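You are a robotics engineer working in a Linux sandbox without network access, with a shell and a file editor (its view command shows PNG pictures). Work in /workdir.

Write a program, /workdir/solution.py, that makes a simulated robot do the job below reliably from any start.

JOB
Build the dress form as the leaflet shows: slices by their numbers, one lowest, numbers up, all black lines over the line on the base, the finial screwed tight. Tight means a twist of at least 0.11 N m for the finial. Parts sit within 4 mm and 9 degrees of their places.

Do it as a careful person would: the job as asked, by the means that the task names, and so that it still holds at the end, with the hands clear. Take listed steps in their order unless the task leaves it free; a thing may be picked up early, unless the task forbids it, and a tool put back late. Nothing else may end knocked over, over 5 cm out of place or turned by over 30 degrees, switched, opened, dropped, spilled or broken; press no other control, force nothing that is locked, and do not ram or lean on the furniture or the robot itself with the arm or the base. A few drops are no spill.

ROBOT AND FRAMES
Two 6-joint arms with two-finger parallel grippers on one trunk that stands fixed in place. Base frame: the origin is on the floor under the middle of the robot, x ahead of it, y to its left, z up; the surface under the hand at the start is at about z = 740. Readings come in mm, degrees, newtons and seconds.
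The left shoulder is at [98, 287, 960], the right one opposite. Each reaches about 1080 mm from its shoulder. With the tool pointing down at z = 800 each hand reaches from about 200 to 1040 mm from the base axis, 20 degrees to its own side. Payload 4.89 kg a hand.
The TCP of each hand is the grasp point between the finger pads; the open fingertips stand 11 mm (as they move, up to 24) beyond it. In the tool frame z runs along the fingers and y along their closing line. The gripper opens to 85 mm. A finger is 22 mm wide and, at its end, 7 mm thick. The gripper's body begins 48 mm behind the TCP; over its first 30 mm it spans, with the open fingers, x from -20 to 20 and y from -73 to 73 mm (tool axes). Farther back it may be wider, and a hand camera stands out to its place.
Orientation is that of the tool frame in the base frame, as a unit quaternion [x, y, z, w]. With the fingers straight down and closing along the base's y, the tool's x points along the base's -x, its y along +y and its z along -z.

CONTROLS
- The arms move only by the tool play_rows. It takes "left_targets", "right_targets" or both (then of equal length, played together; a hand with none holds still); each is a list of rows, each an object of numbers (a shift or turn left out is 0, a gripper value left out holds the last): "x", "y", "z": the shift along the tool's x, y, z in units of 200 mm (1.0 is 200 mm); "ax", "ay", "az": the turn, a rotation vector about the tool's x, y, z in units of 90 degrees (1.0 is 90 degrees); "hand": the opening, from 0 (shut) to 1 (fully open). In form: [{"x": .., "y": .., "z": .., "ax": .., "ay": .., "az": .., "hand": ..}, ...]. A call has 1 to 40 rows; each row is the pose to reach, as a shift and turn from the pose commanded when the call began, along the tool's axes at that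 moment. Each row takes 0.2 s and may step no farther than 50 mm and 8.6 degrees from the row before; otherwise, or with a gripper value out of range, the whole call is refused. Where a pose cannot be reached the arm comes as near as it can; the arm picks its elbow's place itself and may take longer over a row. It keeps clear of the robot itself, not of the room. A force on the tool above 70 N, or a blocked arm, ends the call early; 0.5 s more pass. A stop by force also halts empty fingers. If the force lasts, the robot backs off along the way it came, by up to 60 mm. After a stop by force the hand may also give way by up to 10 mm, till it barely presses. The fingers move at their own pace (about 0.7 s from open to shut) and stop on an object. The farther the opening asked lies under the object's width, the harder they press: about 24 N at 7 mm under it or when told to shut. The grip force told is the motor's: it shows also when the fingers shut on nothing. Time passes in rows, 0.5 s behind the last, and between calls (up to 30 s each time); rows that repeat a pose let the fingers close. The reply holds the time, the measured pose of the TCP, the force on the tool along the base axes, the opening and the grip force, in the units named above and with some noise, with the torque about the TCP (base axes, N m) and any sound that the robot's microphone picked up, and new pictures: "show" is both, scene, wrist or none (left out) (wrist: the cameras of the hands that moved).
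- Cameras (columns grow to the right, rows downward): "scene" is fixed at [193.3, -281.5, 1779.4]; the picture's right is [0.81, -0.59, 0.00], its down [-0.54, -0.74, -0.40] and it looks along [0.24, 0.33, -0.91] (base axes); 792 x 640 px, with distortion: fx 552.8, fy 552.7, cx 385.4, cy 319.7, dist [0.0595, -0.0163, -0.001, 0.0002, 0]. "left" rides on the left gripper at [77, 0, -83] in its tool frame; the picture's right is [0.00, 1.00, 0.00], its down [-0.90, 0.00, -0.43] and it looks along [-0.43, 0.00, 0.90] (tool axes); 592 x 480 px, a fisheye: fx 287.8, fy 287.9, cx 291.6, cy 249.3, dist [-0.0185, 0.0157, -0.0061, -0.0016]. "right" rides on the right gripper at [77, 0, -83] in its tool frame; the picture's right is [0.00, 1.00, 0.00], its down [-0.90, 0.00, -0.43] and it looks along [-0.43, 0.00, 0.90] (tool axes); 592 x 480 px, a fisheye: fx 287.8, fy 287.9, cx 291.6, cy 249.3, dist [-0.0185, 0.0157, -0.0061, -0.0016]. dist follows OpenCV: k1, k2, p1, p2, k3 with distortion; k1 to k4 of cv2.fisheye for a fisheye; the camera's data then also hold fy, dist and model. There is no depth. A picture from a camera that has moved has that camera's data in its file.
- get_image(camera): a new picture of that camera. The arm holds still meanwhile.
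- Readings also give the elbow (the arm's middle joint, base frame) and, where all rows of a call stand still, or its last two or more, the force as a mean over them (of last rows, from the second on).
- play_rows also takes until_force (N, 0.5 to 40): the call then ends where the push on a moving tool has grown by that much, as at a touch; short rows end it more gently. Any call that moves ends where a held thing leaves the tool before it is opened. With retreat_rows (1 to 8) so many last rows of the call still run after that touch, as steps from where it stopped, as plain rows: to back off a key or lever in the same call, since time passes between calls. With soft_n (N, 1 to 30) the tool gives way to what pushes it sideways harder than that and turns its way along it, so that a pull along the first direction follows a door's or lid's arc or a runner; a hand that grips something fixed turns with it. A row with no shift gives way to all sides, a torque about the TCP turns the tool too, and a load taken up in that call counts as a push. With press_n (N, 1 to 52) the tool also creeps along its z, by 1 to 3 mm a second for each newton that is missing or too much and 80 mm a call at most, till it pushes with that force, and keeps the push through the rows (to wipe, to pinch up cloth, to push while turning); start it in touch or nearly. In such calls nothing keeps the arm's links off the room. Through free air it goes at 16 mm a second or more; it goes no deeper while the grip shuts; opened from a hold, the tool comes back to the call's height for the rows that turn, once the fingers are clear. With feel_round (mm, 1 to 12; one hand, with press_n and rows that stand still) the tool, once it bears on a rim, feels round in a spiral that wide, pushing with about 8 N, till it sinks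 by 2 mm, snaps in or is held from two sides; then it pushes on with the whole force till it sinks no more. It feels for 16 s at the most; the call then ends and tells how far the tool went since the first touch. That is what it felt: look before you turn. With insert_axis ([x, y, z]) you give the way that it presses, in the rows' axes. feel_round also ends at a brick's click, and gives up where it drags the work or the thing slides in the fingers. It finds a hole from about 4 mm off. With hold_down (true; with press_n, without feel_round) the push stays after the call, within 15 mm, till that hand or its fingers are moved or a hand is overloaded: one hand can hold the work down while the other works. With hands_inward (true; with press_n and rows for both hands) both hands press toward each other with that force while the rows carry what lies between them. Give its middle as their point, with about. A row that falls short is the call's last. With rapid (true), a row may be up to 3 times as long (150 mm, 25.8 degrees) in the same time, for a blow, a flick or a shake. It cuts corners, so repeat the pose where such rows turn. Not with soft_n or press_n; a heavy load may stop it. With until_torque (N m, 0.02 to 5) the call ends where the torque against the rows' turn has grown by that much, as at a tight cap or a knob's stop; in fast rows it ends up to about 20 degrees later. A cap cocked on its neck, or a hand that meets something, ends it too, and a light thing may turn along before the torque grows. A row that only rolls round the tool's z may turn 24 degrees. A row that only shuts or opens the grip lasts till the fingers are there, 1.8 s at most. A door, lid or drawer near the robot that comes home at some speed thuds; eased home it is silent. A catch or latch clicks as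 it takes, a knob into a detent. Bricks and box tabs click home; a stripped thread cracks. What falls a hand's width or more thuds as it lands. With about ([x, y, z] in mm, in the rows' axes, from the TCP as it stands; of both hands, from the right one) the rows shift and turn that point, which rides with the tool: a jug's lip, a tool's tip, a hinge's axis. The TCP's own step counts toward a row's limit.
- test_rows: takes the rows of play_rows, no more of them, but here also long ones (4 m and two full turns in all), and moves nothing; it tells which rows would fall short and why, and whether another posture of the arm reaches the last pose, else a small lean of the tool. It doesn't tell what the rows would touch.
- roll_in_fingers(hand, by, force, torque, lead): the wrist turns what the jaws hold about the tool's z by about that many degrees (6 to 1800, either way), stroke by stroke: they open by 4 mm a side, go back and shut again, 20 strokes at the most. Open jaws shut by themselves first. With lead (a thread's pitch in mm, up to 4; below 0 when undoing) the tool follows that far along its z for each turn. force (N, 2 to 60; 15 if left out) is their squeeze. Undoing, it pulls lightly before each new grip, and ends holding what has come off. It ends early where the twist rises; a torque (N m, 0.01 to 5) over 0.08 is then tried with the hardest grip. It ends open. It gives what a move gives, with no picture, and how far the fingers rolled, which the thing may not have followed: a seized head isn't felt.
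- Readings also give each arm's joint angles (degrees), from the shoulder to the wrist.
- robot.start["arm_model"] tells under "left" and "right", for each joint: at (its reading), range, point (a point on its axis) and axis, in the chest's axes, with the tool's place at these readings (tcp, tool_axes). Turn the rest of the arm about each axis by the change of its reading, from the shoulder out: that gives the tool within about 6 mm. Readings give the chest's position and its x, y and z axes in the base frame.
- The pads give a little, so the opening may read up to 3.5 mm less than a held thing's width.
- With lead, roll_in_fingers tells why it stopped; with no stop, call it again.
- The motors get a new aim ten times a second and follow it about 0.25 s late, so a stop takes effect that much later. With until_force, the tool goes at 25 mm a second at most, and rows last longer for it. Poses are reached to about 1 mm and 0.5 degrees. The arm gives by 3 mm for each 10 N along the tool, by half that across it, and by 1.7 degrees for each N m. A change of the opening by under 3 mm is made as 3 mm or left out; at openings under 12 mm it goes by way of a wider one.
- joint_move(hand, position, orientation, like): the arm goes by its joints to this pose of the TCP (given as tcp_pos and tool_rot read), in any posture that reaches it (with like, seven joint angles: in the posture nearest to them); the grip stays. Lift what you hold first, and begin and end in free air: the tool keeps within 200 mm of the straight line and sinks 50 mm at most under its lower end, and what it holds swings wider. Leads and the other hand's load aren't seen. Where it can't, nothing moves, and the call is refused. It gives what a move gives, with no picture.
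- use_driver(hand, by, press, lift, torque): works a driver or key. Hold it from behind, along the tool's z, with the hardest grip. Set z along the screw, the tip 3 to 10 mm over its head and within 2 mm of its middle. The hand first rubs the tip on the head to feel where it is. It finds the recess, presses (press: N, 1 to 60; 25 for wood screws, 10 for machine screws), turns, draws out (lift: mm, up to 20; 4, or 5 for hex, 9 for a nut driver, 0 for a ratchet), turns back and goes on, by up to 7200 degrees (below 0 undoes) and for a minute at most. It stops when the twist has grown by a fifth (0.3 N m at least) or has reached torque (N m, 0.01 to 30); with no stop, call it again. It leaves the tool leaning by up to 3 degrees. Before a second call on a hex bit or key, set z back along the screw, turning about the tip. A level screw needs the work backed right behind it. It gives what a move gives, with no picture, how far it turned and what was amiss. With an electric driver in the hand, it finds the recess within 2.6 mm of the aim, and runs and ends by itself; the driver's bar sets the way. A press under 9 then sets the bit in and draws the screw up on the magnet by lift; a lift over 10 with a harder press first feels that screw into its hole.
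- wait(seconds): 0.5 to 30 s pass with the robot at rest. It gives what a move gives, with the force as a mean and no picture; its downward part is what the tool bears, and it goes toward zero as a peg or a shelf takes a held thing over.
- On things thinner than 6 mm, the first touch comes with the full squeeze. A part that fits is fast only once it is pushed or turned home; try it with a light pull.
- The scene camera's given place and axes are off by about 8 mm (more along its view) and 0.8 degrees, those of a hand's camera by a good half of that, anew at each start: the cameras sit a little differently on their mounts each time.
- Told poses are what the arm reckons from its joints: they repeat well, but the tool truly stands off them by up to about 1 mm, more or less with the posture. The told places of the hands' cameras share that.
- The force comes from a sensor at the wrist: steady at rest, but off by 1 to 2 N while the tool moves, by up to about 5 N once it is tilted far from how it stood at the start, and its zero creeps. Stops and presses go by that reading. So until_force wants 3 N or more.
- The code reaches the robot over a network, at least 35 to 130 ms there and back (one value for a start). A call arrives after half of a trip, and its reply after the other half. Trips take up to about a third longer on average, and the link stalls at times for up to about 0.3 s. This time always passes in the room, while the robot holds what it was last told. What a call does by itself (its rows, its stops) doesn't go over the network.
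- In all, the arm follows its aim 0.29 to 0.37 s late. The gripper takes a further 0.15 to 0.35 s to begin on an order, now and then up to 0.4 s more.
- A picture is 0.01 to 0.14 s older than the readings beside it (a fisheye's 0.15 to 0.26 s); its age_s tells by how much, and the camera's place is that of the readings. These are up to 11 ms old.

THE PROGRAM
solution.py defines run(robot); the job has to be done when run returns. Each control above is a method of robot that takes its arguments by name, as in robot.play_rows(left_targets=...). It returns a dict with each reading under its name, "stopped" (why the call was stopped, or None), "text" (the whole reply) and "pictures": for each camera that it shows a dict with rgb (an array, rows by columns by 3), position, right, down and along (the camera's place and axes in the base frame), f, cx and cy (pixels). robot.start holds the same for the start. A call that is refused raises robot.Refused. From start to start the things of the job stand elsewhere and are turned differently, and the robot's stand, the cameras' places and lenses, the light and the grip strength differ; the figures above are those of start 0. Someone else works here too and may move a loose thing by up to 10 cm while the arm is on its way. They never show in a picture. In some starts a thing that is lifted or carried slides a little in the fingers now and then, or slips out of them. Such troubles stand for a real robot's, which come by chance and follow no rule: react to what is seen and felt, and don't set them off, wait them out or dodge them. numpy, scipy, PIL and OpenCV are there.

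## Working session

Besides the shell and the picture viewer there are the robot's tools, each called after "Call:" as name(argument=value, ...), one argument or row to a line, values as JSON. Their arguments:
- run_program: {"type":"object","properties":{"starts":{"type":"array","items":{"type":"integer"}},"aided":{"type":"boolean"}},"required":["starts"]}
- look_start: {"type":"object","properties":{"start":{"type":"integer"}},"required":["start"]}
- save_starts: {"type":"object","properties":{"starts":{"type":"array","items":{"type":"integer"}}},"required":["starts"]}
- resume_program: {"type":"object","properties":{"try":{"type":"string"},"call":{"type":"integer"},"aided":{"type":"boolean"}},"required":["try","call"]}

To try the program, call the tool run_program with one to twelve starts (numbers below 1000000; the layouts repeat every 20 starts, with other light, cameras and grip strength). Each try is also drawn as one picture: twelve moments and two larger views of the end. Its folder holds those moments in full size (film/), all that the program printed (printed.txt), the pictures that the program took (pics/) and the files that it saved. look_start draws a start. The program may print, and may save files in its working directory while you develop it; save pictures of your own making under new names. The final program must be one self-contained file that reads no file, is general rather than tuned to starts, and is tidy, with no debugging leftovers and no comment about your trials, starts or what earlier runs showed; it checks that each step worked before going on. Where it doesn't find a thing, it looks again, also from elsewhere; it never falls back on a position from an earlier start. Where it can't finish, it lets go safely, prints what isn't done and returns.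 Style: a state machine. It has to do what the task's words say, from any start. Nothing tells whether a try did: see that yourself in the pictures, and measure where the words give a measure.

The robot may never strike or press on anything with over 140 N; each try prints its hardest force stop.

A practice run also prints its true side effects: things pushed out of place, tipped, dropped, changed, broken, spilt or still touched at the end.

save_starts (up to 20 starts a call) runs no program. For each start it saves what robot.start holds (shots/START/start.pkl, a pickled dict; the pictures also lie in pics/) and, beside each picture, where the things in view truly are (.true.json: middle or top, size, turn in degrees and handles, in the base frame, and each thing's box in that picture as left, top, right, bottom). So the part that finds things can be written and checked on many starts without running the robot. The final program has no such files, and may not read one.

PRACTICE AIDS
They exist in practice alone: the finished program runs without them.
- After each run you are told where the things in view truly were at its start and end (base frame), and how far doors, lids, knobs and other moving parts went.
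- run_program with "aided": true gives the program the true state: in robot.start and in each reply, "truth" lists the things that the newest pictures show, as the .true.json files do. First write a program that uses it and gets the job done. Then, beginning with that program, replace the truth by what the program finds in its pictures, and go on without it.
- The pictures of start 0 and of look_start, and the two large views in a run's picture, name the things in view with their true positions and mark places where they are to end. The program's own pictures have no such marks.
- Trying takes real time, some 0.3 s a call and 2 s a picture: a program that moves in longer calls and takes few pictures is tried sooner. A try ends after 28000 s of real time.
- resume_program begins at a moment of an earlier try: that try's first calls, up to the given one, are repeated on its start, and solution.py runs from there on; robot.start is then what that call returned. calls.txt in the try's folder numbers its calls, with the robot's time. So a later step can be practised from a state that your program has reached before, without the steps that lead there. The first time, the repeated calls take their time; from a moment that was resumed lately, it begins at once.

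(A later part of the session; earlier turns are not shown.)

```bash
J=/tmp/bash_jobs.1000/0f763c4767b4; kill -INT 4694; sleep 2; cat $J/stdout; tail -c 2500 $J/stderr; cd /workdir; cat src/10_geometry.py src/32_parts.py src/38_room.py src/40_kinematics.py src/42_gripper.py
```

```text
('left', np.float64(80.6), True, 45.0) 0.5641345977783203
011_start1 [493. -96.] l* l l r* r r r* l l r l r l r l* l l* r r [20 -60/60/1 -75/60/1] 17 [22 60/60/1 60/50/1] 17 11
~~~~~~~~~~~~~~^^^^^^^^^^^^^^^^^^^^^^^^^^^^^^^^
  File "/workdir/src/46_planning.py", line 249, in first_in_reach
    return next((goal for goal in islice(goals, 5) if self.is_untried(goal[1])
                 and any(self.routes(hand, start, goal[1], grip_width(name, hold), [name], hold))), None)
  File "/workdir/src/46_planning.py", line 249, in <genexpr>
    return next((goal for goal in islice(goals, 5) if self.is_untried(goal[1])
                                  ~~~~~~^^^^^^^^^^
  File "/workdir/src/46_planning.py", line 254, in <genexpr>
    goals = ((T, shifted(T @ inverse(hold), HOVER * UP)) for T in self.places(hand, name, hold, rest, onward))
                                                                  ~~~~~~~~~~~^^^^^^^^^^^^^^^^^^^^^^^^^^^^^^^^
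  File "/workdir/src/46_planning.py", line 238, in places
    if not onward or self.leads_on(name, T, needed):
                     ~~~~~~~~~~~~~^^^^^^^^^^^^^^^^^
  File "/workdir/src/46_planning.py", line 246, in leads_on
    return self.workable(name, level, self.direct_grasps(name, level, needed)[:3]) is not None
                                      ~~~~~~~~~~~~~~~~~~^^^^^^^^^^^^^^^^^^^^^
  File "/workdir/src/46_planning.py", line 181, in direct_grasps
    rated = self.rated_seats(hand, name, hold) if is_keyed(name) else [(30, None)]
            ~~~~~~~~~~~~~~~~^^^^^^^^^^^^^^^^^^
  File "/workdir/src/46_planning.py", line 165, in rated_seats
    rated = [(self.threading_room(hand, name, hold, seat), seat) for seat in seats]
              ~~~~~~~~~~~~~~~~~~~^^^^^^^^^^^^^^^^^^^^^^^^
  File "/workdir/src/46_planning.py", line 159, in threading_room
    return min([2 * slack] + [self.clearance(hand, T, grip_width(name, hold, 14), ["form", name]) for T in tools])
                              ~~~~~~~~~~~~~~^^^^^^^^^^^^^^^^^^^^^^^^^^^^^^^^^^^^^^^^^^^^^^^^^^^^^
  File "/workdir/src/46_planning.py", line 96, in clearance
    return min(room.clearance(points, radii, without),
               ~~~~~~~~~~~~~~^^^^^^^^^^^^^^^^^^^^^^^^
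  File "/workdir/src/38_room.py", line 78, in clearance
    near = np.linalg.norm(points - apply(T, shape.middle), axis=1) - radii < shape.radius + shape.height / 2 + 40
           ~~~~~~~~~~~~~~^^^^^^^^^^^^^^^^^^^^^^^^^^^^^^^^^^^^^^^^^
    def _norm_dispatcher(x, ord=None, axis=None, keepdims=None):
    
KeyboardInterrupt
# ----------------------------------------------------------------------------- geometry

UP = np.array([0.0, 0.0, 1.0])


def unit(v):
    v = np.asarray(v, float)
    return v / np.maximum(np.linalg.norm(v, axis=-1, keepdims=True), 1e-12)


def heading(degrees):
    """The level unit vector that points this way."""
    return np.array([np.cos(np.radians(degrees)), np.sin(np.radians(degrees)), 0.0])


def azimuth(v):
    return float(np.degrees(np.arctan2(v[1], v[0])))


def angle_between(a, b):
    return float(np.degrees(np.arccos(np.clip(unit(a) @ unit(b), -1, 1))))


def wrapped(degrees, period=360.0):
    return (degrees + period / 2) % period - period / 2


def turn(axis, degrees):
    return Rotation.from_rotvec(unit(axis) * np.radians(degrees)).as_matrix()


def swing(a, b):
    """The shortest rotation that takes direction a to direction b."""
    axis = np.cross(a, b)
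    if np.linalg.norm(axis) < 1e-9:
        axis = np.cross(a, [0.6, 0.8, 0.0])
    return turn(axis, angle_between(a, b))


def pose(position=(0, 0, 0), rotation=None):
    T = np.eye(4)
    T[:3, 3] = position
    if rotation is not None:
        T[:3, :3] = rotation
    return T


def inverse(T):
    return pose(-T[:3, :3].T @ T[:3, 3], T[:3, :3].T)


def apply(T, points):
    return np.asarray(points, float) @ T[:3, :3].T + T[:3, 3]


def shifted(T, shift):
    return pose(T[:3, 3] + shift, T[:3, :3])


def nudge(v):
    """A small motion: three shifts (mm) and a rotation vector (degrees)."""
    return pose(v[:3], Rotation.from_rotvec(v[3:], degrees=True).as_matrix())


def gap(A, B):
    """Distance (mm) and angle (degrees) between two poses."""
    cosine = (np.trace(A[:3, :3].T @ B[:3, :3]) - 1) / 2
    return float(np.linalg.norm(A[:3, 3] - B[:3, 3])), float(np.degrees(np.arccos(np.clip(cosine, -1, 1))))


def tool_axes(toward, lean):
    """Fingers leaning from straight down toward an azimuth, jaws level, the camera on the upper side."""
    ahead, a = heading(toward), np.radians(lean)
    z = ahead * np.sin(a) - UP * np.cos(a)
    x = ahead * np.cos(a) + UP * np.sin(a)
    return np.column_stack([x, np.cross(z, x), z])


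# ----------------------------------------------------------------------------- the kit (mm)

SLOT_LENGTH, SLOT_WIDTH, BORE = 12.6, 6.6, 14.0
SLICE_HEIGHT, SQUARENESS, DISH_FLOOR = 11.92, 2.29, 3.0
BODY_SECTIONS = [  # half length, half width and shift of the body between one slice and the next
    (35.3, 22.6, 1.2), (37.5, 24.9, 2.1), (36.5, 24.3, 2.0), (34.0, 22.35, 1.05), (29.5, 19.55, 0.0),
    (25.8, 17.5, -0.7), (26.7, 17.8, -0.6), (29.3, 19.9, -0.85), (31.75, 23.9, -3.4), (33.5, 24.9, -3.6),
    (35.0, 21.8, -1.0), (38.7, 17.75, 0.5), (18.7, 14.0, 0.5)]
BASE_TOP, ROD_SHOULDER, ROD_TOP, PITCH = 20.0, 257.0, 269.8, 1.0


def label_box(number):
    return (6.7, 17.0, -5.0, 5.0) if number == 12 else (6.75, 24.0, -7.55, 7.55)


def slot_marks(height, shade, sides=(0, 1, 2, 3), chamfer=0.0):
    x, y = SLOT_LENGTH / 2 + chamfer, SLOT_WIDTH / 2 + chamfer
    box = (-x, x, -y, y)
    return box_mark(*box, height, shade, sides) + box_mark(*box, 0, 0, facing=-1)


def bore_marks(height):
    return circle_mark(BORE / 2, height) + circle_mark(BORE / 2, 0, -1)


def slice_shape(number):
    lower, upper = BODY_SECTIONS[number - 1:number + 1]
    marks = (slot_marks(SLICE_HEIGHT, -1, (0, 2, 3)) + box_mark(*label_box(number), SLICE_HEIGHT, 1)
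             + box_mark(-1.33, 1.33, upper[2] - upper[1], -5.1, SLICE_HEIGHT, -1, (1, 2, 3)))
    return Shape([(0, *lower, SQUARENESS), (SLICE_HEIGHT, *upper, SQUARENESS)], marks)


SHAPES = {
    "ball": Shape([(0, 12.8), (3, 12.6), (7, 15.2), (10.5, 16.6), (14, 17.3), (17.5, 16.7), (21, 15.4), (25.2, 13.0),
                   (28, 12.8)], bore_marks(28)),
    "dish": Shape([(0, 14), (3.9, 27.9), (12, 28.4)],
                  circle_mark(26.4, 12) + circle_mark(BORE / 2, DISH_FLOOR) + circle_mark(BORE / 2, 0, -1)),
    "column": Shape([(0, 13.9), (2.7, 13.9), (4.7, 12.8), (17.5, 11.6), (29.2, 10.7), (31.2, 12.5), (35, 12.5)],
                    bore_marks(35)),
    "plate": Shape([(0, 33.4, 20.4, 0, 2.3), (1.6, 34.6, 21.7, 0, 2.3), (9, 34.4, 21.4, 0, 2.3)],
                   slot_marks(9, -1, chamfer=0.5)),
    **{f"slice {number}": slice_shape(number) for number in range(1, 13)},
    "neck": Shape([(0, 12.4), (13.5, 12.4)], bore_marks(13.5)),
    "cap": Shape([(0, 13.1), (7.2, 13.9), (9, 7.2)], bore_marks(9)),
    "finial": Shape([(0, 8.7), (8.5, 8.4)] + [(18.5 + 13.3 * np.sin(a), 13.3 * np.cos(a))
                                              for a in np.radians(np.arange(-37.5, 85, 15))]),
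}
BASE = Shape([(0, 57.6), (8.7, 57.6), (12.1, 53.4), (16, 30), (18, 8)])
ROD = Shape([(0, 6.7), (ROD_TOP, 6.7)])


def rod_end(lowest):
    """The rod above a height: a flat bar that tapers to the threaded stud."""
    bar = [(lowest, 6, 2.9, 0, 30), (ROD_SHOULDER, 6, 2.9, 0, 30), (261.8, 3, 2.8, 0, 30)]
    stud = [(261.9, 2.95), (ROD_TOP - 0.7, 2.95), (ROD_TOP, 2.5)]
    return Shape(bar + stud if lowest < ROD_SHOULDER else stud)


# ----------------------------------------------------------------------------- the room

class Room:
    """What is known of the table and of the things on it."""

    def __init__(self, camera):
        self.table = 740.0
        self.camera = np.array(camera, float)  # the fixed camera, which the arms keep away from
        self.base = self.leaflet = self.wall = None
        self.mats = []
        self.loose = {}  # poses of the parts on the table
        self.built = {}  # poses of the parts on the rod, in the base's frame

    def things(self, without=()):
        """(shape, pose) of everything that stands on the table."""
        things = [(SHAPES[name], T) for name, T in self.loose.items() if name not in without]
        if self.base is not None and "form" not in without:
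            things += [(BASE, self.base), (ROD, self.base)]
            things += [(SHAPES[name], self.base @ T) for name, T in self.built.items()]
        return things

    def unbuilt(self):
        return [name for name in SHAPES if name not in self.built]

    def missing(self):
        return [name for name in self.unbuilt() if name not in self.loose]

    def next_seat(self):
        """The height on the rod at which the next part comes to rest."""
        return BASE_TOP + sum(DISH_FLOOR if name == "dish" else SHAPES[name].height for name in self.built)

    def off_mats(self, points):
        """How far points lie outside the mats, seen from above; below zero over one."""
        beyond = [(np.abs(apply(inverse(T), points)[..., :2]) - MAT_HALF[:2]).max(-1) for T in self.mats]
        return np.min(beyond + [np.full(np.shape(points)[:-1], 999.0)], axis=0)

    def off_leaflet(self, points):
        """How far points lie from the leaflet and its prop; while it is unknown, from all behind the base."""
        if self.base is None:
            return points[..., 2] - self.table - ROD_TOP
        if self.leaflet is None:
            return np.maximum(self.base[0, 3] + 100 - points[..., 0], points[..., 2] - self.table - ROD_TOP)
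        local = apply(inverse(self.leaflet), points)
        top = apply(self.leaflet, (LEAFLET_LENGTH, 0, 0))[2]
        return np.max([local[..., 2], np.abs(local[..., 1]) - LEAFLET_WIDTH / 2, points[..., 2] - top], axis=0)

    def holds(self, spot):
        """Whether a loose part could lie at this spot."""
        front = min(T[0, 3] - np.abs(T[0, :3]) @ MAT_HALF for T in self.mats) - 25
        ahead, aside = spot[:2] - self.base[:2, 3]
        return front < spot[0] and ahead < 330 and self.wall < spot[1] and aside < 640 and self.off_leaflet(spot) > 0

    def height_over(self, shape, T, margin=0.0):
        """How high a shape hangs over the table or the mats, these grown by a margin."""
        points = apply(T, shape.wall)
        return float((points[..., 2] - self.table - MAT_HEIGHT * (self.off_mats(points) < margin)).min())

    def rests(self, shape, T):
        """Poses over the same place in which a shape would rest: as it is turned, or leaning on a mat's edge."""
        middle = apply(T, shape.middle)
        beyond = self.off_mats(middle)
        level = shifted(T, -self.height_over(shape, T, -2 if beyond > 3 else 3) * UP)
        if not -5 < beyond < shape.radius + 3:
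            return [level]
        outward = self.off_mats(middle + 2 * np.eye(3)) - self.off_mats(middle - 2 * np.eye(3))
        leaning = [pose(middle, turn(np.cross(UP, outward), a)) @ pose(-middle) @ T for a in range(3, 40, 3)]
        leaning = min((shifted(L, -self.height_over(shape, L) * UP) for L in leaning),
                      key=lambda L: apply(L, shape.middle)[2])
        perched = beyond > 3 and self.height_over(shape, level, -99) > 1
        return [leaning] if perched else [level, leaning]

    def clearance(self, points, radii=0.0, without=()):
        """The least room between these spheres and everything but the table top and the mats."""
        gaps = [(self.off_leaflet(points) - radii).min() - 4, (np.linalg.norm(points - self.camera, axis=1) - radii).min() - 70]
        if self.wall is not None:
            gaps.append((points[:, 1] - self.wall - radii).min() - 10)
        for shape, T in self.things(without):
            near = np.linalg.norm(points - apply(T, shape.middle), axis=1) - radii < shape.radius + shape.height / 2 + 40
            if near.any():
                gaps.append((shape.distance(apply(inverse(T), points)) - radii)[near].min())
        return float(min(gaps))


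# ----------------------------------------------------------------------------- arm kinematics

class Kinematics:
    """Closed-form model of one arm with its elbow up and its wrist as it stands at the start.

    The arms mirror each other, so the left one is solved as the right one in a mirrored room.
    """

    def __init__(self, side, start):
        model = start["arm_model"][side]
        points = np.array(model["point"]) + start["chest position"]
        self.mirror = np.array([1.0, -1.0 if side == "left" else 1.0, 1.0])
        self.root = points[0] * self.mirror
        across = np.array(model["axis"][1])
        self.offset = abs((points[5] - points[0]) @ across)
        self.upper = float(np.linalg.norm(np.cross(points[3] - points[0], across)))
        self.fore = float(np.linalg.norm(points[4] - points[3]))
        self.link = abs((points[6] - points[5]) @ model["axis"][5])
        self.reach = float(np.linalg.norm(np.cross(np.array(model["tcp"]) + start["chest position"] - points[5],
                                                   model["axis"][5])))
        self.limits = np.delete(np.array(model["range"]), 2, axis=0)

    def solve(self, T):
        """Joint angles and the corners of the arm from shoulder to wrist, or None out of reach."""
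        x, z = T[:3, 0] * self.mirror, T[:3, 2] * self.mirror
        wrist = T[:3, 3] * self.mirror - self.reach * z
        d = wrist - self.root
        if np.hypot(d[0], d[1]) < self.offset + 60:
            return None
        q1 = azimuth(d) - np.degrees(np.arcsin(self.offset / np.hypot(d[0], d[1])))
        out, across = heading(q1), heading(q1 + 90)
        axis = unit(np.cross(z, across))
        knuckle = wrist - self.link * axis
        end = knuckle - self.offset * across
        span = np.linalg.norm(end - self.root)
        cosine = (span ** 2 - self.upper ** 2 - self.fore ** 2) / (2 * self.upper * self.fore)
        if abs(cosine) >= 1:
            return None
        q3 = np.arccos(cosine)
        q2 = (np.arctan2((end - self.root) @ out, end[2] - self.root[2])
              - np.arctan2(self.fore * np.sin(q3), self.upper + self.fore * cosine))
        elbow = self.root + self.upper * (np.sin(q2) * out + np.cos(q2) * UP)
        q4 = np.degrees(q2 + q3 - np.arctan2(-axis[2], axis @ out))
        q5 = angle_between(z, across)
        q6 = np.degrees(np.arctan2(np.cross(-axis, x) @ z, -axis @ x))
        joints = np.array([q1, np.degrees(q2), np.degrees(q3), q4, q5, q6])
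        shoulder = self.offset * across
        corners = np.array([self.root + shoulder, elbow + shoulder, elbow, end, knuckle, wrist])
        return joints, corners * self.mirror

    def slack(self, joints):
        """Degrees left before a joint's end, a stretched elbow or a straight wrist."""
        ends = np.minimum(joints - self.limits[:, 0], self.limits[:, 1] - joints).min()
        return float(min(ends, joints[2] - 15, joints[4] - 12, 165 - joints[4]))

    def between(self, A, B, share):
        """The pose part way from A to B, rolling the way round that the last joint allows."""
        za, zb = A[:3, 2], B[:3, 2]
        bend = Rotation.from_matrix(swing(za, zb)).as_rotvec()
        T = pose(A[:3, 3] + share * (B[:3, 3] - A[:3, 3]), Rotation.from_rotvec(bend * share).as_matrix() @ A[:3, :3])
        rest = (swing(za, zb) @ A[:3, :3]).T @ B[:3, :3]
        roll = azimuth(rest[:, 0])
        first, last, unrolled = self.solve(A), self.solve(B), self.solve(pose(B[:3, 3], swing(za, zb) @ A[:3, :3]))
        if first and last and unrolled:
            carried = first[0][5] + wrapped(unrolled[0][5] - first[0][5])
            roll += 360 * round(((last[0][5] - carried) * self.mirror[1] - roll) / 360)
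        return T @ pose(rotation=turn(UP, roll * share))


# ----------------------------------------------------------------------------- the gripper (tool frame, mm)

FULL_OPENING = 85.0
PAD_HALF_WIDTH = 11.0


def fingertip(width):
    """How far the fingertips stand beyond the TCP at this opening."""
    return np.sqrt(57.0 ** 2 - ((width - 11.8) / 2) ** 2) - 32.7


def prism(x0, x1, corners, spacing=11.0):
    """Points on the edges of a polygon in y and z that is drawn out along x."""
    corners = np.array(corners, float)
    rim = np.concatenate([np.linspace(a, b, int(np.linalg.norm(b - a) / spacing) + 1, endpoint=False)
                          for a, b in zip(corners, np.roll(corners, -1, 0))])
    return np.array([(x, y, z) for x in np.linspace(x0, x1, int((x1 - x0) / 18) + 2) for y, z in rim])


@lru_cache(maxsize=None)
def gripper_pieces(width):
    """Convex pieces of the gripper at an opening: two fingers, two linkages, palm, rear box and camera."""
    tip, y = fingertip(width), width / 2
    finger = prism(-PAD_HALF_WIDTH, PAD_HALF_WIDTH, [(y, tip), (y + 7, tip), (y + 13, tip - 6), (y + 13, tip - 38),
                                                     (y, tip - 38)])
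    linkage = prism(-18, 18, [(y, tip - 38), (y + 31, tip - 44), (68, -78), (64, -92), (8, -80)], 16)
    other = np.array([1, -1, 1])
    return (finger, finger * other, linkage, linkage * other,
            prism(-15, 15, [(-22, -48), (22, -48), (40, -80), (-40, -80)], 16),
            prism(-55, -29, [(-22, -82), (22, -82), (22, -118), (-22, -118)], 16),
            prism(58, 94, [(-17, -84), (17, -84), (17, -113), (-17, -113)], 18))
```

```bash
cd /workdir; cat src/44_hand.py src/46_planning.py
```

```text
# ----------------------------------------------------------------------------- moving a hand

class Trouble(Exception):
    """A move did not go as it was meant to."""


class Hand:
    """One arm with its gripper and camera."""

    def __init__(self, robot, side):
        self.robot, self.side = robot, side
        self.arm = Kinematics(side, robot.start)
        self.mount = np.eye(4)
        self.home = pose((340, 440, 1220) if side == "left" else (340, -320, 1220), tool_axes(180, 0))
        self.wait_at(self.home)
        self.read(robot.start)
        self.aim, self.opening = self.T, FULL_OPENING
        self.part = self.hold = None  # the name of what it holds, and its pose in the tool's frame

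    def wait_at(self, T):
        """Note the line of this arm at the pose where it stays while the other one works."""
        corners = np.vstack([self.arm.solve(T)[1], T[:3, 3]])
        self.line = np.linspace(corners[:-1], corners[1:], 5).reshape(-1, 3)

    def read(self, reply):
        self.reply = reply
        self.T = pose(reply[f"{self.side}_tcp_pos"], Rotation.from_quat(reply[f"{self.side}_tool_rot"]).as_matrix())
        self.force = np.array(reply.get(f"{self.side}_mean force", reply[f"{self.side}_force"]))  #DEV
        self.width, self.squeeze = reply[f"{self.side}_grip_width"], reply[f"{self.side}_finger_force"]

    def rows(self, poses):
        """These poses as the rows of a call, with turns that run on past half a turn instead of flipping."""
        rows, spin = [], np.zeros(3)
        for T in poses:
            step = inverse(self.aim) @ T
            short = Rotation.from_matrix(step[:3, :3]).as_rotvec(degrees=True)
            spin = min((short, short - 360 * unit(short)), key=lambda v: np.linalg.norm(v - spin))
            values = (*step[:3, 3] / 200, *spin / 90, self.opening / FULL_OPENING)
            rows.append(dict(zip(("x", "y", "z", "ax", "ay", "az", "hand"), map(float, values))))
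        return {f"{self.side}_targets": rows}

    def call(self, poses, **options):
        """Play one call's rows; returns why it was stopped, or None."""
        self.read(self.robot.play_rows(**self.rows(poses), **options))
        stopped, run = self.reply["stopped"], unit(poses[-1][:3, 3] - self.aim[:3, 3])
        if "out of reach" in self.reply["text"]:
            self.aim, stopped = self.T, "out of reach"
        elif "press_n" in options:
            self.aim = pose(self.T[:3, 3], poses[-1][:3, :3])
        elif not stopped:
            self.aim = poses[-1]
        elif "row's line" in stopped:
            self.aim = shifted(self.aim, run * ((self.T[:3, 3] - self.aim[:3, 3]) @ run))
        else:
            self.aim = self.T
        note(self.side[0], len(poses), {k: v for k, v in options.items() if k != 'insert_axis'} or '', self.aim[:3, 3], 'err', vec(self.T @ pose(rotation=self.aim[:3, :3].T)) - [*self.aim[:3, 3], 0, 0, 0], 'F', self.force, 'w', self.width, self.squeeze, 't', self.reply['clock'], stopped and stopped[:90] or '', ' '.join(l for l in self.reply['text'].split('\n') if 'short' in l or 'sound' in l or 'went' in l))  #DEV
        return stopped

    def steps(self, A, B, pace):
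        """Poses from A to B, a row apart, easing in and out."""
        shares = np.linspace(0, 1, 13)
        fine = [self.arm.between(A, B, share) for share in shares]
        rows = np.cumsum([0] + [max(mm / 44, degrees / 7.6, 1e-6) / pace for mm, degrees in map(gap, fine, fine[1:])])
        for count in range(1, 400):
            speeds = np.minimum(1, 0.34 * np.minimum(np.arange(count) + 1.5, np.arange(count)[::-1] + 0.6))
            if speeds.sum() >= rows[-1]:
                break
        progress = np.interp(np.cumsum(speeds) / speeds.sum(), rows / rows[-1], shares)
        return [self.arm.between(A, B, share) for share in progress]

    def path(self, goals, pace):
        return [T for A, B in zip([self.aim, *goals], goals) for T in self.steps(A, B, pace)] + [goals[-1]]

    def can_follow(self, goals):
        """Whether the robot's own test lets the arm go by way of these poses."""
        poses = self.path(goals, 1.0)
        poses = poses[::-(len(poses) // 40 + 1)][::-1]
        try:
            text = self.robot.test_rows(**self.rows(poses))["text"]
        except self.robot.Refused:
            return False
        if "fall short" in text: note('ORACLE', goals[-1][:3, 3], len(goals), text[text.find('(row'):][:90])  #DEV
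        return "fall short" not in text

    def move(self, *goals, pace=1.0):
        """Go through free air by way of these poses, and make good what is then missing."""
        for _ in range(3):
            poses, length = self.path(goals, pace), gap(self.aim, goals[-1])[0]
            while poses:
                count = next((k for k, T in enumerate(poses[:40]) if gap(self.aim, T)[1] > 170), 40)
                stopped, poses = self.call(poses[:count]), poses[count:]
                if stopped:
                    raise Trouble(stopped)
            mm, degrees = gap(self.aim, self.T)
            if mm < 2.5 and degrees < 1.2:
                self.aim = self.arm.between(self.aim, self.T, 0.3 + min(length, 400) / 1000)
                return
            self.aim, goals = self.T, goals[-1:]
        raise Trouble("the arm fell short")

    def feel(self, goal, force, stride=5.0):
        """Go straight toward a pose, this many mm a row, until a push of this force is met; tells whether it was."""
        count = int(np.clip(np.ceil(gap(self.aim, goal)[0] / stride), 1, 39))
        stopped = self.call([self.arm.between(self.aim, goal, (k + 1) / count) for k in range(count)], until_force=force)
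        if stopped and "row's line" not in stopped:
            raise Trouble(stopped)
        return bool(stopped)

    def set_opening(self, opening):
        self.opening = float(np.clip(opening, 0, FULL_OPENING))
        self.call([self.aim])

    def press(self, force, rows=1, **options):
        """Press straight down."""
        stopped = self.call([self.aim] * rows, press_n=force, insert_axis=(-self.aim[2, :3]).tolist(), **options)
        if stopped and ("left the tool" in stopped or "feel_round" not in options):
            raise Trouble(stopped)

    def shut(self, width, soft):
        """Shut the fingers on a part of this width, on a soft one little by little; tells whether they hold it."""
        for spare in (2.5, -0.5) if soft else ():
            self.set_opening(width + spare)
        for under, enough in ((3.5, 3.2), (6.5, 3.2), (9.5, 1.5), (9.5, 1.5)):
            self.set_opening(width - (under if soft else 5))
            before = self.width
            if self.squeeze > enough and not self.call([self.aim]) and abs(self.width - before) < 0.5:
                return width - 9 < self.width < width + 4
        return False

    def twist(self, degrees, torque):
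        """Screw in what is between the fingers; returns why that stopped, or None."""
        self.read(self.robot.roll_in_fingers(hand=self.side, by=degrees, force=20, torque=torque, lead=PITCH))
        self.aim, self.opening, self.part = self.T, self.width, None
        note('twist', vec(self.T), self.width, ' | '.join(l for l in self.reply['text'].split('\n') if not l.startswith(('left', 'right', 'chest', 'truth'))))  #DEV
        return self.reply["stopped"]

    def let_go(self, opening):
        self.part = None
        self.set_opening(opening)

    def look(self):
        """A picture from this hand, with its own fingers marked."""
        view = View(self.robot.get_image(camera=self.side)["pictures"][self.side])
        view.T = view.told @ self.mount
        for piece in gripper_pieces(round(self.width))[:5]:
            view.hide(apply(self.T, piece))
        view.hidden = cv2.dilate(view.hidden, np.ones((7, 7)))
        return view


def viewpoint(target, toward, lean, distance):
    """The tool pose from which a hand's camera has a target well in view."""
    R = tool_axes(toward, lean)
    return pose(target - R @ (np.array([77, 0, -83]) + distance * np.array([-0.34, 0, 0.94])), R)


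# ----------------------------------------------------------------------------- planning

THREADING_LEAN = 55.0  # at this lean of the tool the rod passes between the fingers and clears the camera
HOVER = 45.0
STEADY_RADIUS = 44.0  # where a hand holds the base down
GRIPS = {  # height of the grip on each part, and how far the pads reach below it
    "ball": (14, 10), "dish": (8, 6), "column": (22, 10), "plate": (5, 3.5), "neck": (7, 5.5), "cap": (4, 2.5),
    "finial": (18.5, 10), **{f"slice {number}": (6, 4.5) for number in range(1, 13)}}
PAD = level_grid((0, -19, 0), (PAD_HALF_WIDTH, 19), 0.5).reshape(-1, 3)[:, [0, 2, 1]]

# hold: the part's pose in the tool's frame; rest: how the part is turned when set down, or None if it is to be threaded
Grasp = namedtuple("Grasp", "hand hold opening rest")


def is_lengthwise(name, hold):
    """Whether a hold has the pads on the two ends of an oval part."""
    return bool(is_keyed(name) and abs(hold[1, 0]) > 0.7)


@lru_cache(maxsize=None)
def grip_span(name, lengthwise):
    """A part's size between the pads, and the point in the middle between them."""
    height, reach = GRIPS[name]
    z, length, half, shift, _ = SHAPES[name].rings.T
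    levels = np.linspace(height - reach, min(height + 15, z[-1]), 30)
    low, high = np.interp(levels, z, shift - half).min(), np.interp(levels, z, shift + half).max()
    size = 2 * np.interp(levels, z, length).max() if lengthwise else high - low
    return size, np.array([0, (low + high) / 2, height])


def grip_width(name, hold, spare=0.0):
    return min(grip_span(name, is_lengthwise(name, hold))[0] + spare, FULL_OPENING)


def hold_for(name, R, down, reach):
    """A part's pose in a tool that is turned by R against it, with the pads reaching this far down past the grip."""
    width, point = grip_span(name, is_lengthwise(name, R.T))
    depths = PAD @ unit((down @ R) * (1, 0, 1))
    spot = PAD[np.abs(depths - depths.max() + reach) < 0.4].mean(0) + fingertip(width) * UP
    return inverse(pose(point - R @ spot, R))


def threading_hold(name, direction):
    """The hold for putting a part on the rod: from the side, but the finial from above."""
    return hold_for(name, tool_axes(direction, 0 if name == "finial" else THREADING_LEAN), -UP, GRIPS[name][1])


def turns_of(name):
    """The directions, in a part's frame, from which it can be taken."""
    return (0, 180) if is_keyed(name) else range(0, 360, 20)


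class Planner:
    """Chooses grasps, places and routes that keep an arm clear of the room and of the other, waiting arm."""

    def __init__(self, room, hands):
        self.room, self.hands = room, hands
        self.failed = []  # tool poses that turned out not to work

    def other(self, hand):
        return self.hands[hand is self.hands[0]]

    def is_untried(self, T):
        return all(max(gap(T, tool)) > 8 for tool in self.failed)

    @staticmethod
    def links(hand, T):
        """The joint angles at a pose, and centres and radii of spheres round the arm; None out of reach."""
        solution = hand.arm.solve(T)
        if solution is None or hand.arm.slack(solution[0]) < 4:
            return None
        joints, (shoulder, upper, elbow, end, knuckle, wrist) = solution
        runs = [(shoulder, upper, 7, 62), (elbow, end, 7, 52), (end, knuckle, 3, 60), (wrist, wrist, 1, 58),
                (wrist, apply(T, -115 * UP), 4, 42)]
        return (joints, np.concatenate([np.linspace(a, b, count) for a, b, count, _ in runs]),
                np.concatenate([np.full(count, radius) for *_, count, radius in runs]))

    def clearance(self, hand, T, opening, without=(), hold=None):
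        """The least room round an arm at a pose; below zero where it collides or cannot be.

        The things named in without don't count for the gripper; with a hold, the first of them is carried in it.
        """
        links, room = self.links(hand, T), self.room
        if links is None:
            return -99.0
        _, centres, radii = links
        gripper = apply(T, np.concatenate(gripper_pieces(round(opening))))
        if (gripper[:, 2] - MAT_HEIGHT * (room.off_mats(gripper) < 2)).min() < room.table + 0.9:
            return -1.0
        carried = [] if hold is None else [apply(T @ hold, SHAPES[without[0]].wall[:, ::4]).reshape(-1, 3)]
        points = np.concatenate([centres, gripper] + carried)
        radii = np.concatenate([radii, np.zeros(len(points) - len(radii))])
        others = self.other(hand).line
        outer, outer_radii = points[14::4], radii[14::4]
        own = np.concatenate([centres[:10], np.linspace(centres[0] - 250 * UP, centres[0], 4)])
        return min(room.clearance(points, radii, without),
                   room.clearance(centres, radii[:len(centres)], room.loose) if "form" in without else np.inf,
                   (centres[:, 2] - radii[:len(centres)]).min() - room.table - MAT_HEIGHT,
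                   (np.maximum(points[:, 0] - 175, points[:, 2] - 790) - radii)[7:].min(),
                   (cdist(points[:len(centres)], others).min(1) - radii[:len(centres)]).min() - 90,
                   (cdist(outer, others).min(1) - outer_radii).min() - 90,
                   (cdist(outer[1:], own).min(1) - outer_radii[1:]).min() - 88)

    def leg_is_clear(self, hand, A, B, *outfit):
        ends = [self.clearance(hand, T, *outfit) for T in (A, B)]
        mm, degrees = gap(A, B)
        count = int(max(mm / 14, degrees / 4)) + 2
        before, most = hand.arm.solve(A), 5 if degrees < 1 and abs(A[2, 3] - B[2, 3]) > 0.95 * mm else 14
        for share in np.arange(1, count + 1) / count:
            T = hand.arm.between(A, B, share)
            needed = min(most, ends[0] + 0.1 * share * mm, max(ends[1], 2) + 0.1 * (1 - share) * mm) - 1.5
            if self.clearance(hand, T, *outfit) < needed:
                return False
            now = hand.arm.solve(T)
            if now is None or (before is not None and np.abs(now[0] - before[0]).max() > 30):
                return False
            before = now
        return True

    def routes(self, hand, start, goal, opening, without=(), hold=None):
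        """Lists of poses by way of which a hand gets to a goal, the simplest first."""
        if self.clearance(hand, goal, opening, without, hold) < 1:
            return

        def raised(T, height):
            return shifted(T, max(0, self.room.table + height - T[2, 3]) * UP)

        ways = [[]] + [[raised(T, height) for T in ends] for height in (130, 220, 350)
                       for ends in ((goal,), (start,), (start, goal))]
        for x, y, lift in product((500, 650), (200, 0, 350), (350, 0)):
            middle = pose((x, y * hand.arm.mirror[1] * -1, self.room.table + 380), tool_axes(180, 0))
            ways.append([raised(start, lift), middle, raised(goal, lift)])
        back = start @ pose(-70 * UP)
        ways += [[back], [back, raised(back, 350)], [back, raised(back, 350), raised(goal, 350)]]
        for way in ways:
            poses = [start] + [T for T in way if min(max(gap(T, start)), max(gap(T, goal))) > 1] + [goal]
            if all(self.leg_is_clear(hand, A, B, opening, without, hold) for A, B in zip(poses, poses[1:])):
                yield poses[1:]

    def pick_room(self, hand, name, T, hold):
        """The room for taking a part that lies at T, and the opening to come with."""
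        tool, best = T @ inverse(hold), (-99.0, FULL_OPENING)
        closed = self.clearance(hand, tool, grip_width(name, hold), [name])
        for spare in (22, 11) if closed > 0 else ():
            opening = grip_width(name, hold, spare)
            room = min([closed] + [self.clearance(hand, shifted(tool, lift * UP), opening, [name]) for lift in (0, 20, HOVER)])
            best = max(best, (min(room, spare), opening))
        return best

    def threading_room(self, hand, name, hold, seat):
        """The room for taking a held part down the rod, looking at the rod first and leaving afterwards."""
        heights = np.linspace(self.room.next_seat(), ROD_TOP + 10, 6)
        tools = [self.room.base @ pose(z * UP) @ seat @ inverse(hold) for z in heights]
        tools += [tools[0] @ pose(-70 * UP), *lookouts(name, tools[-1])]
        joints = [hand.arm.solve(T) for T in tools]
        if any(solution is None for solution in joints) or np.ptp([solution[0][5] for solution in joints]) > 90:
            return -99.0
        slack = min(hand.arm.slack(solution[0]) for solution in joints)
        return min([2 * slack] + [self.clearance(hand, T, grip_width(name, hold, 14), ["form", name]) for T in tools])

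    def rated_seats(self, hand, name, hold):
        """(room, turn on the rod) of the ways to thread a part so held, roomiest first."""
        yaws = (0,) if is_slice(name) else (0, 180) if is_keyed(name) else range(0, 360, 20)
        seats = [pose(rotation=turn(UP, yaw)) for yaw in yaws]
        rated = [(self.threading_room(hand, name, hold, seat), seat) for seat in seats]
        return sorted((entry for entry in rated if entry[0] > 6), key=lambda entry: -entry[0])

    def seats(self, hand, name, hold):
        """Turns on the rod for a held part: roomy ones that need little turning of the hand first."""
        def cost(entry):
            return gap(hand.aim, self.room.base @ entry[1] @ inverse(hold))[1] / 12 - min(entry[0], 45)
        return [seat for _, seat in sorted(self.rated_seats(hand, name, hold), key=cost)]

    def direct_grasps(self, name, T, needed=4):
        """Grasps on a part that lies level at T with which it can be threaded, best first."""
        grasps = []
        for hand, direction in product(self.hands, turns_of(name)):
            hold = threading_hold(name, direction)
            pick, opening = self.pick_room(hand, name, T, hold)
            if pick > needed:
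                rated = self.rated_seats(hand, name, hold) if is_keyed(name) else [(30, None)]
                if rated:
                    score = min(pick, 16) + min(rated[0][0], 30) / 3 - self.effort(hand, T @ inverse(hold))
                    grasps.append((score, Grasp(hand, hold, opening, None)))
        return [grasp for _, grasp in sorted(grasps, key=lambda entry: -entry[0])]

    @staticmethod
    def effort(hand, T):
        """A small cost for reaching across to the other side and for coming near a joint's end."""
        return max(0, T[1, 3] * hand.arm.mirror[1]) / 30 + max(0, 25 - hand.arm.slack(hand.arm.solve(T)[0])) / 5

    def righting_grasps(self, name, T):
        """Grasps on a part, however it lies, for setting it down elsewhere, upright if that can be; best first."""
        grasps, down = [], -T[2, :3]
        directions = (0, 90, 180, 270) if is_keyed(name) else turns_of(name)
        for hand, direction, lean in product(self.hands, directions, (0, 15, -15, 30, -30, 45, 60)):
            jaws = heading(direction - 90)
            if abs(jaws @ down) > 0.45:
                continue
            z = turn(jaws, lean) @ unit(down - jaws * (jaws @ down))
            R = np.column_stack([np.cross(jaws, z), jaws, z])
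            left = leftover_tilt(R)
            rest = turn(jaws, -left)
            if abs(left) > (20 if tilt(T) < 130 else 95 if name == "column" else 75):
                left, rest = 120, T[:3, :3]
            for reach in np.arange(GRIPS[name][1] if tilt(T) < 60 else min(9, SHAPES[name].height / 2 - 1.5), 0, -2)[:4]:
                hold = hold_for(name, R, down, reach)
                pick, opening = self.pick_room(hand, name, T, hold)
                gripper = apply(inverse(hold), np.concatenate(gripper_pieces(round(grip_width(name, hold)))))
                if pick > 2 and (gripper @ rest[2]).min() > (SHAPES[name].wall @ rest[2]).min() + 0.5:
                    cost = (abs(left) / 2 + abs(lean) / 15 + 12 * abs(jaws @ down) + 15 * is_lengthwise(name, hold)
                            + self.effort(hand, T @ inverse(hold)))
                    grasps.append((min(pick, 16) + 2 * min(reach, 6) - cost, Grasp(hand, hold, opening, rest)))
                    break
        return [grasp for _, grasp in sorted(grasps, key=lambda entry: -entry[0])]

    def free_spots(self, name):
        """Level places with room for a part, those in front of the base first."""
        room, radius = self.room, SHAPES[name].radius
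        spots = level_grid(room.base[:3, 3] + (-60, 0, 0), (150, 400), 25.0).reshape(-1, 3).astype(float)
        spots = spots[np.abs(room.off_mats(spots)) > radius + 18]
        spots[:, 2] += MAT_HEIGHT * (room.off_mats(spots) < 0)
        spots = sorted(spots, key=lambda spot: np.linalg.norm(spot - room.base[:3, 3] + (140, 0, 0)))
        return (spot for spot in spots if room.clearance(spot[None] + 6 * UP, np.array([radius]), [name]) > 25)

    def places(self, hand, name, hold, rest, onward):
        """Poses at which a held part can be set down; with onward, only those that suit its next step."""
        shape, opening = SHAPES[name], grip_width(name, hold, 16)
        for needed, spot in ((needed, spot) for needed in (14, 5) for spot in islice(self.free_spots(name), 40)):
            options = []
            for yaw in range(0, 360, 30):
                T = pose(spot, turn(UP, yaw) @ rest)
                T = shifted(T, -self.room.height_over(shape, T) * UP)
                tool = T @ inverse(hold)
                if min(self.clearance(hand, shifted(tool, lift * UP), opening, [name]) for lift in (1, HOVER)) > needed:
                    options.append((self.effort(hand, tool) + gap(hand.aim, tool)[1] / 60, yaw, T))
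            for _, _, T in sorted(options, key=lambda option: option[:2]):
                if not onward or self.leads_on(name, T, needed):
                    yield T

    def leads_on(self, name, T, needed):
        """Whether a part set down at T can be threaded from there or, if it lies on its side, be raised further."""
        if tilt(T) > 45:
            return any(grasp.rest[2, 2] > T[2, 2] + 0.2 for grasp in self.righting_grasps(name, T)[:3])
        level = levelled(SHAPES[name], T, self.room)
        return self.workable(name, level, self.direct_grasps(name, level, needed)[:3]) is not None

    def first_in_reach(self, hand, name, hold, start, goals):
        return next((goal for goal in islice(goals, 5) if self.is_untried(goal[1])
                     and any(self.routes(hand, start, goal[1], grip_width(name, hold), [name], hold))), None)

    def place_for(self, hand, name, hold, rest, start, onward=True):
        """Where a part so held can be set down, and the tool's pose over that place; or None."""
        goals = ((T, shifted(T @ inverse(hold), HOVER * UP)) for T in self.places(hand, name, hold, rest, onward))
        return self.first_in_reach(hand, name, hold, start, goals)

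    def seat_for(self, hand, name, hold, start):
        """How a part so held can be turned on the rod, and the tool's pose for looking at the rod first; or None."""
        top = self.room.base @ pose((ROD_TOP + 10) * UP)
        goals = ((seat, lookouts(name, top @ seat @ inverse(hold))[0]) for seat in self.seats(hand, name, hold))
        return self.first_in_reach(hand, name, hold, start, goals)

    def workable(self, name, T, grasps):
        """The first of these grasps for which there are routes to the part and onward with it, or None."""
        for grasp in grasps:
            hand, hold, opening, rest = grasp
            over = shifted(T @ inverse(hold), HOVER * UP)
            if any(self.routes(hand, hand.home, over, opening, [name])) and (
                    self.seat_for(hand, name, hold, over) if rest is None else self.place_for(hand, name, hold, rest, over)):
                return grasp
        return None

    def best_grasp(self, name, T):
        """For threading if the part lies well, else for setting it down where it does; None if it can't be taken."""
        def untried(grasps):
            return [grasp for grasp in grasps if self.is_untried(T @ inverse(grasp.hold))]

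        grasp = self.workable(name, T, untried(self.direct_grasps(name, T))[:6]) if is_level(T) else None
        grasp = grasp or self.workable(name, T, untried(self.righting_grasps(name, T))[:12])
        if grasp is None and self.failed:
            self.failed = []
            return self.best_grasp(name, T)
        return grasp

    def steadying_poses(self, hand):
        """Poses in which a hand's shut fingertips rest on the base's rim, roomiest first."""
        rated, height = [], np.interp(STEADY_RADIUS, *BASE.rings[:0:-1, 1::-1].T)
        for toward, lean in product(range(0, 360, 15), (50, 60)):
            R, spot = tool_axes(toward, lean), self.room.base[:3, 3] - STEADY_RADIUS * heading(toward) + height * UP
            T = pose(spot - R @ (-PAD_HALF_WIDTH, 0, fingertip(0)), R)
            room = self.clearance(hand, shifted(T, HOVER * UP), 0)
            if room > 5 and self.clearance(hand, T, 0, ["form"]) > 5:
                aside = abs(wrapped(toward - 60 * hand.arm.mirror[1]))
                rated.append((min(room, 15) - aside / 10 - self.effort(hand, T), T))
        return [T for _, T in sorted(rated, key=lambda entry: -entry[0])]


def leftover_tilt(R):
    """How far a part still leans, about the jaws, when a tool turned by R against it leans as far as the table allows."""
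    lean = np.degrees(np.arctan2(R[2, 0], -R[2, 2]))
    if -56 <= lean <= 62:
        return float(min(lean + 36, 0))
    return float(min(wrapped(lean - 62), wrapped(lean + 48), key=abs))


def lookouts(name, T):
    """Two poses from which a tool that is to be at T sees the rod past the part it holds."""
    back = (SHAPES[name].radius + 36) * unit(T[:3, 0] * (1, 1, 0))
    return [shifted(T, aside * T[:3, 1] - back) for aside in (-28, 28)]
```

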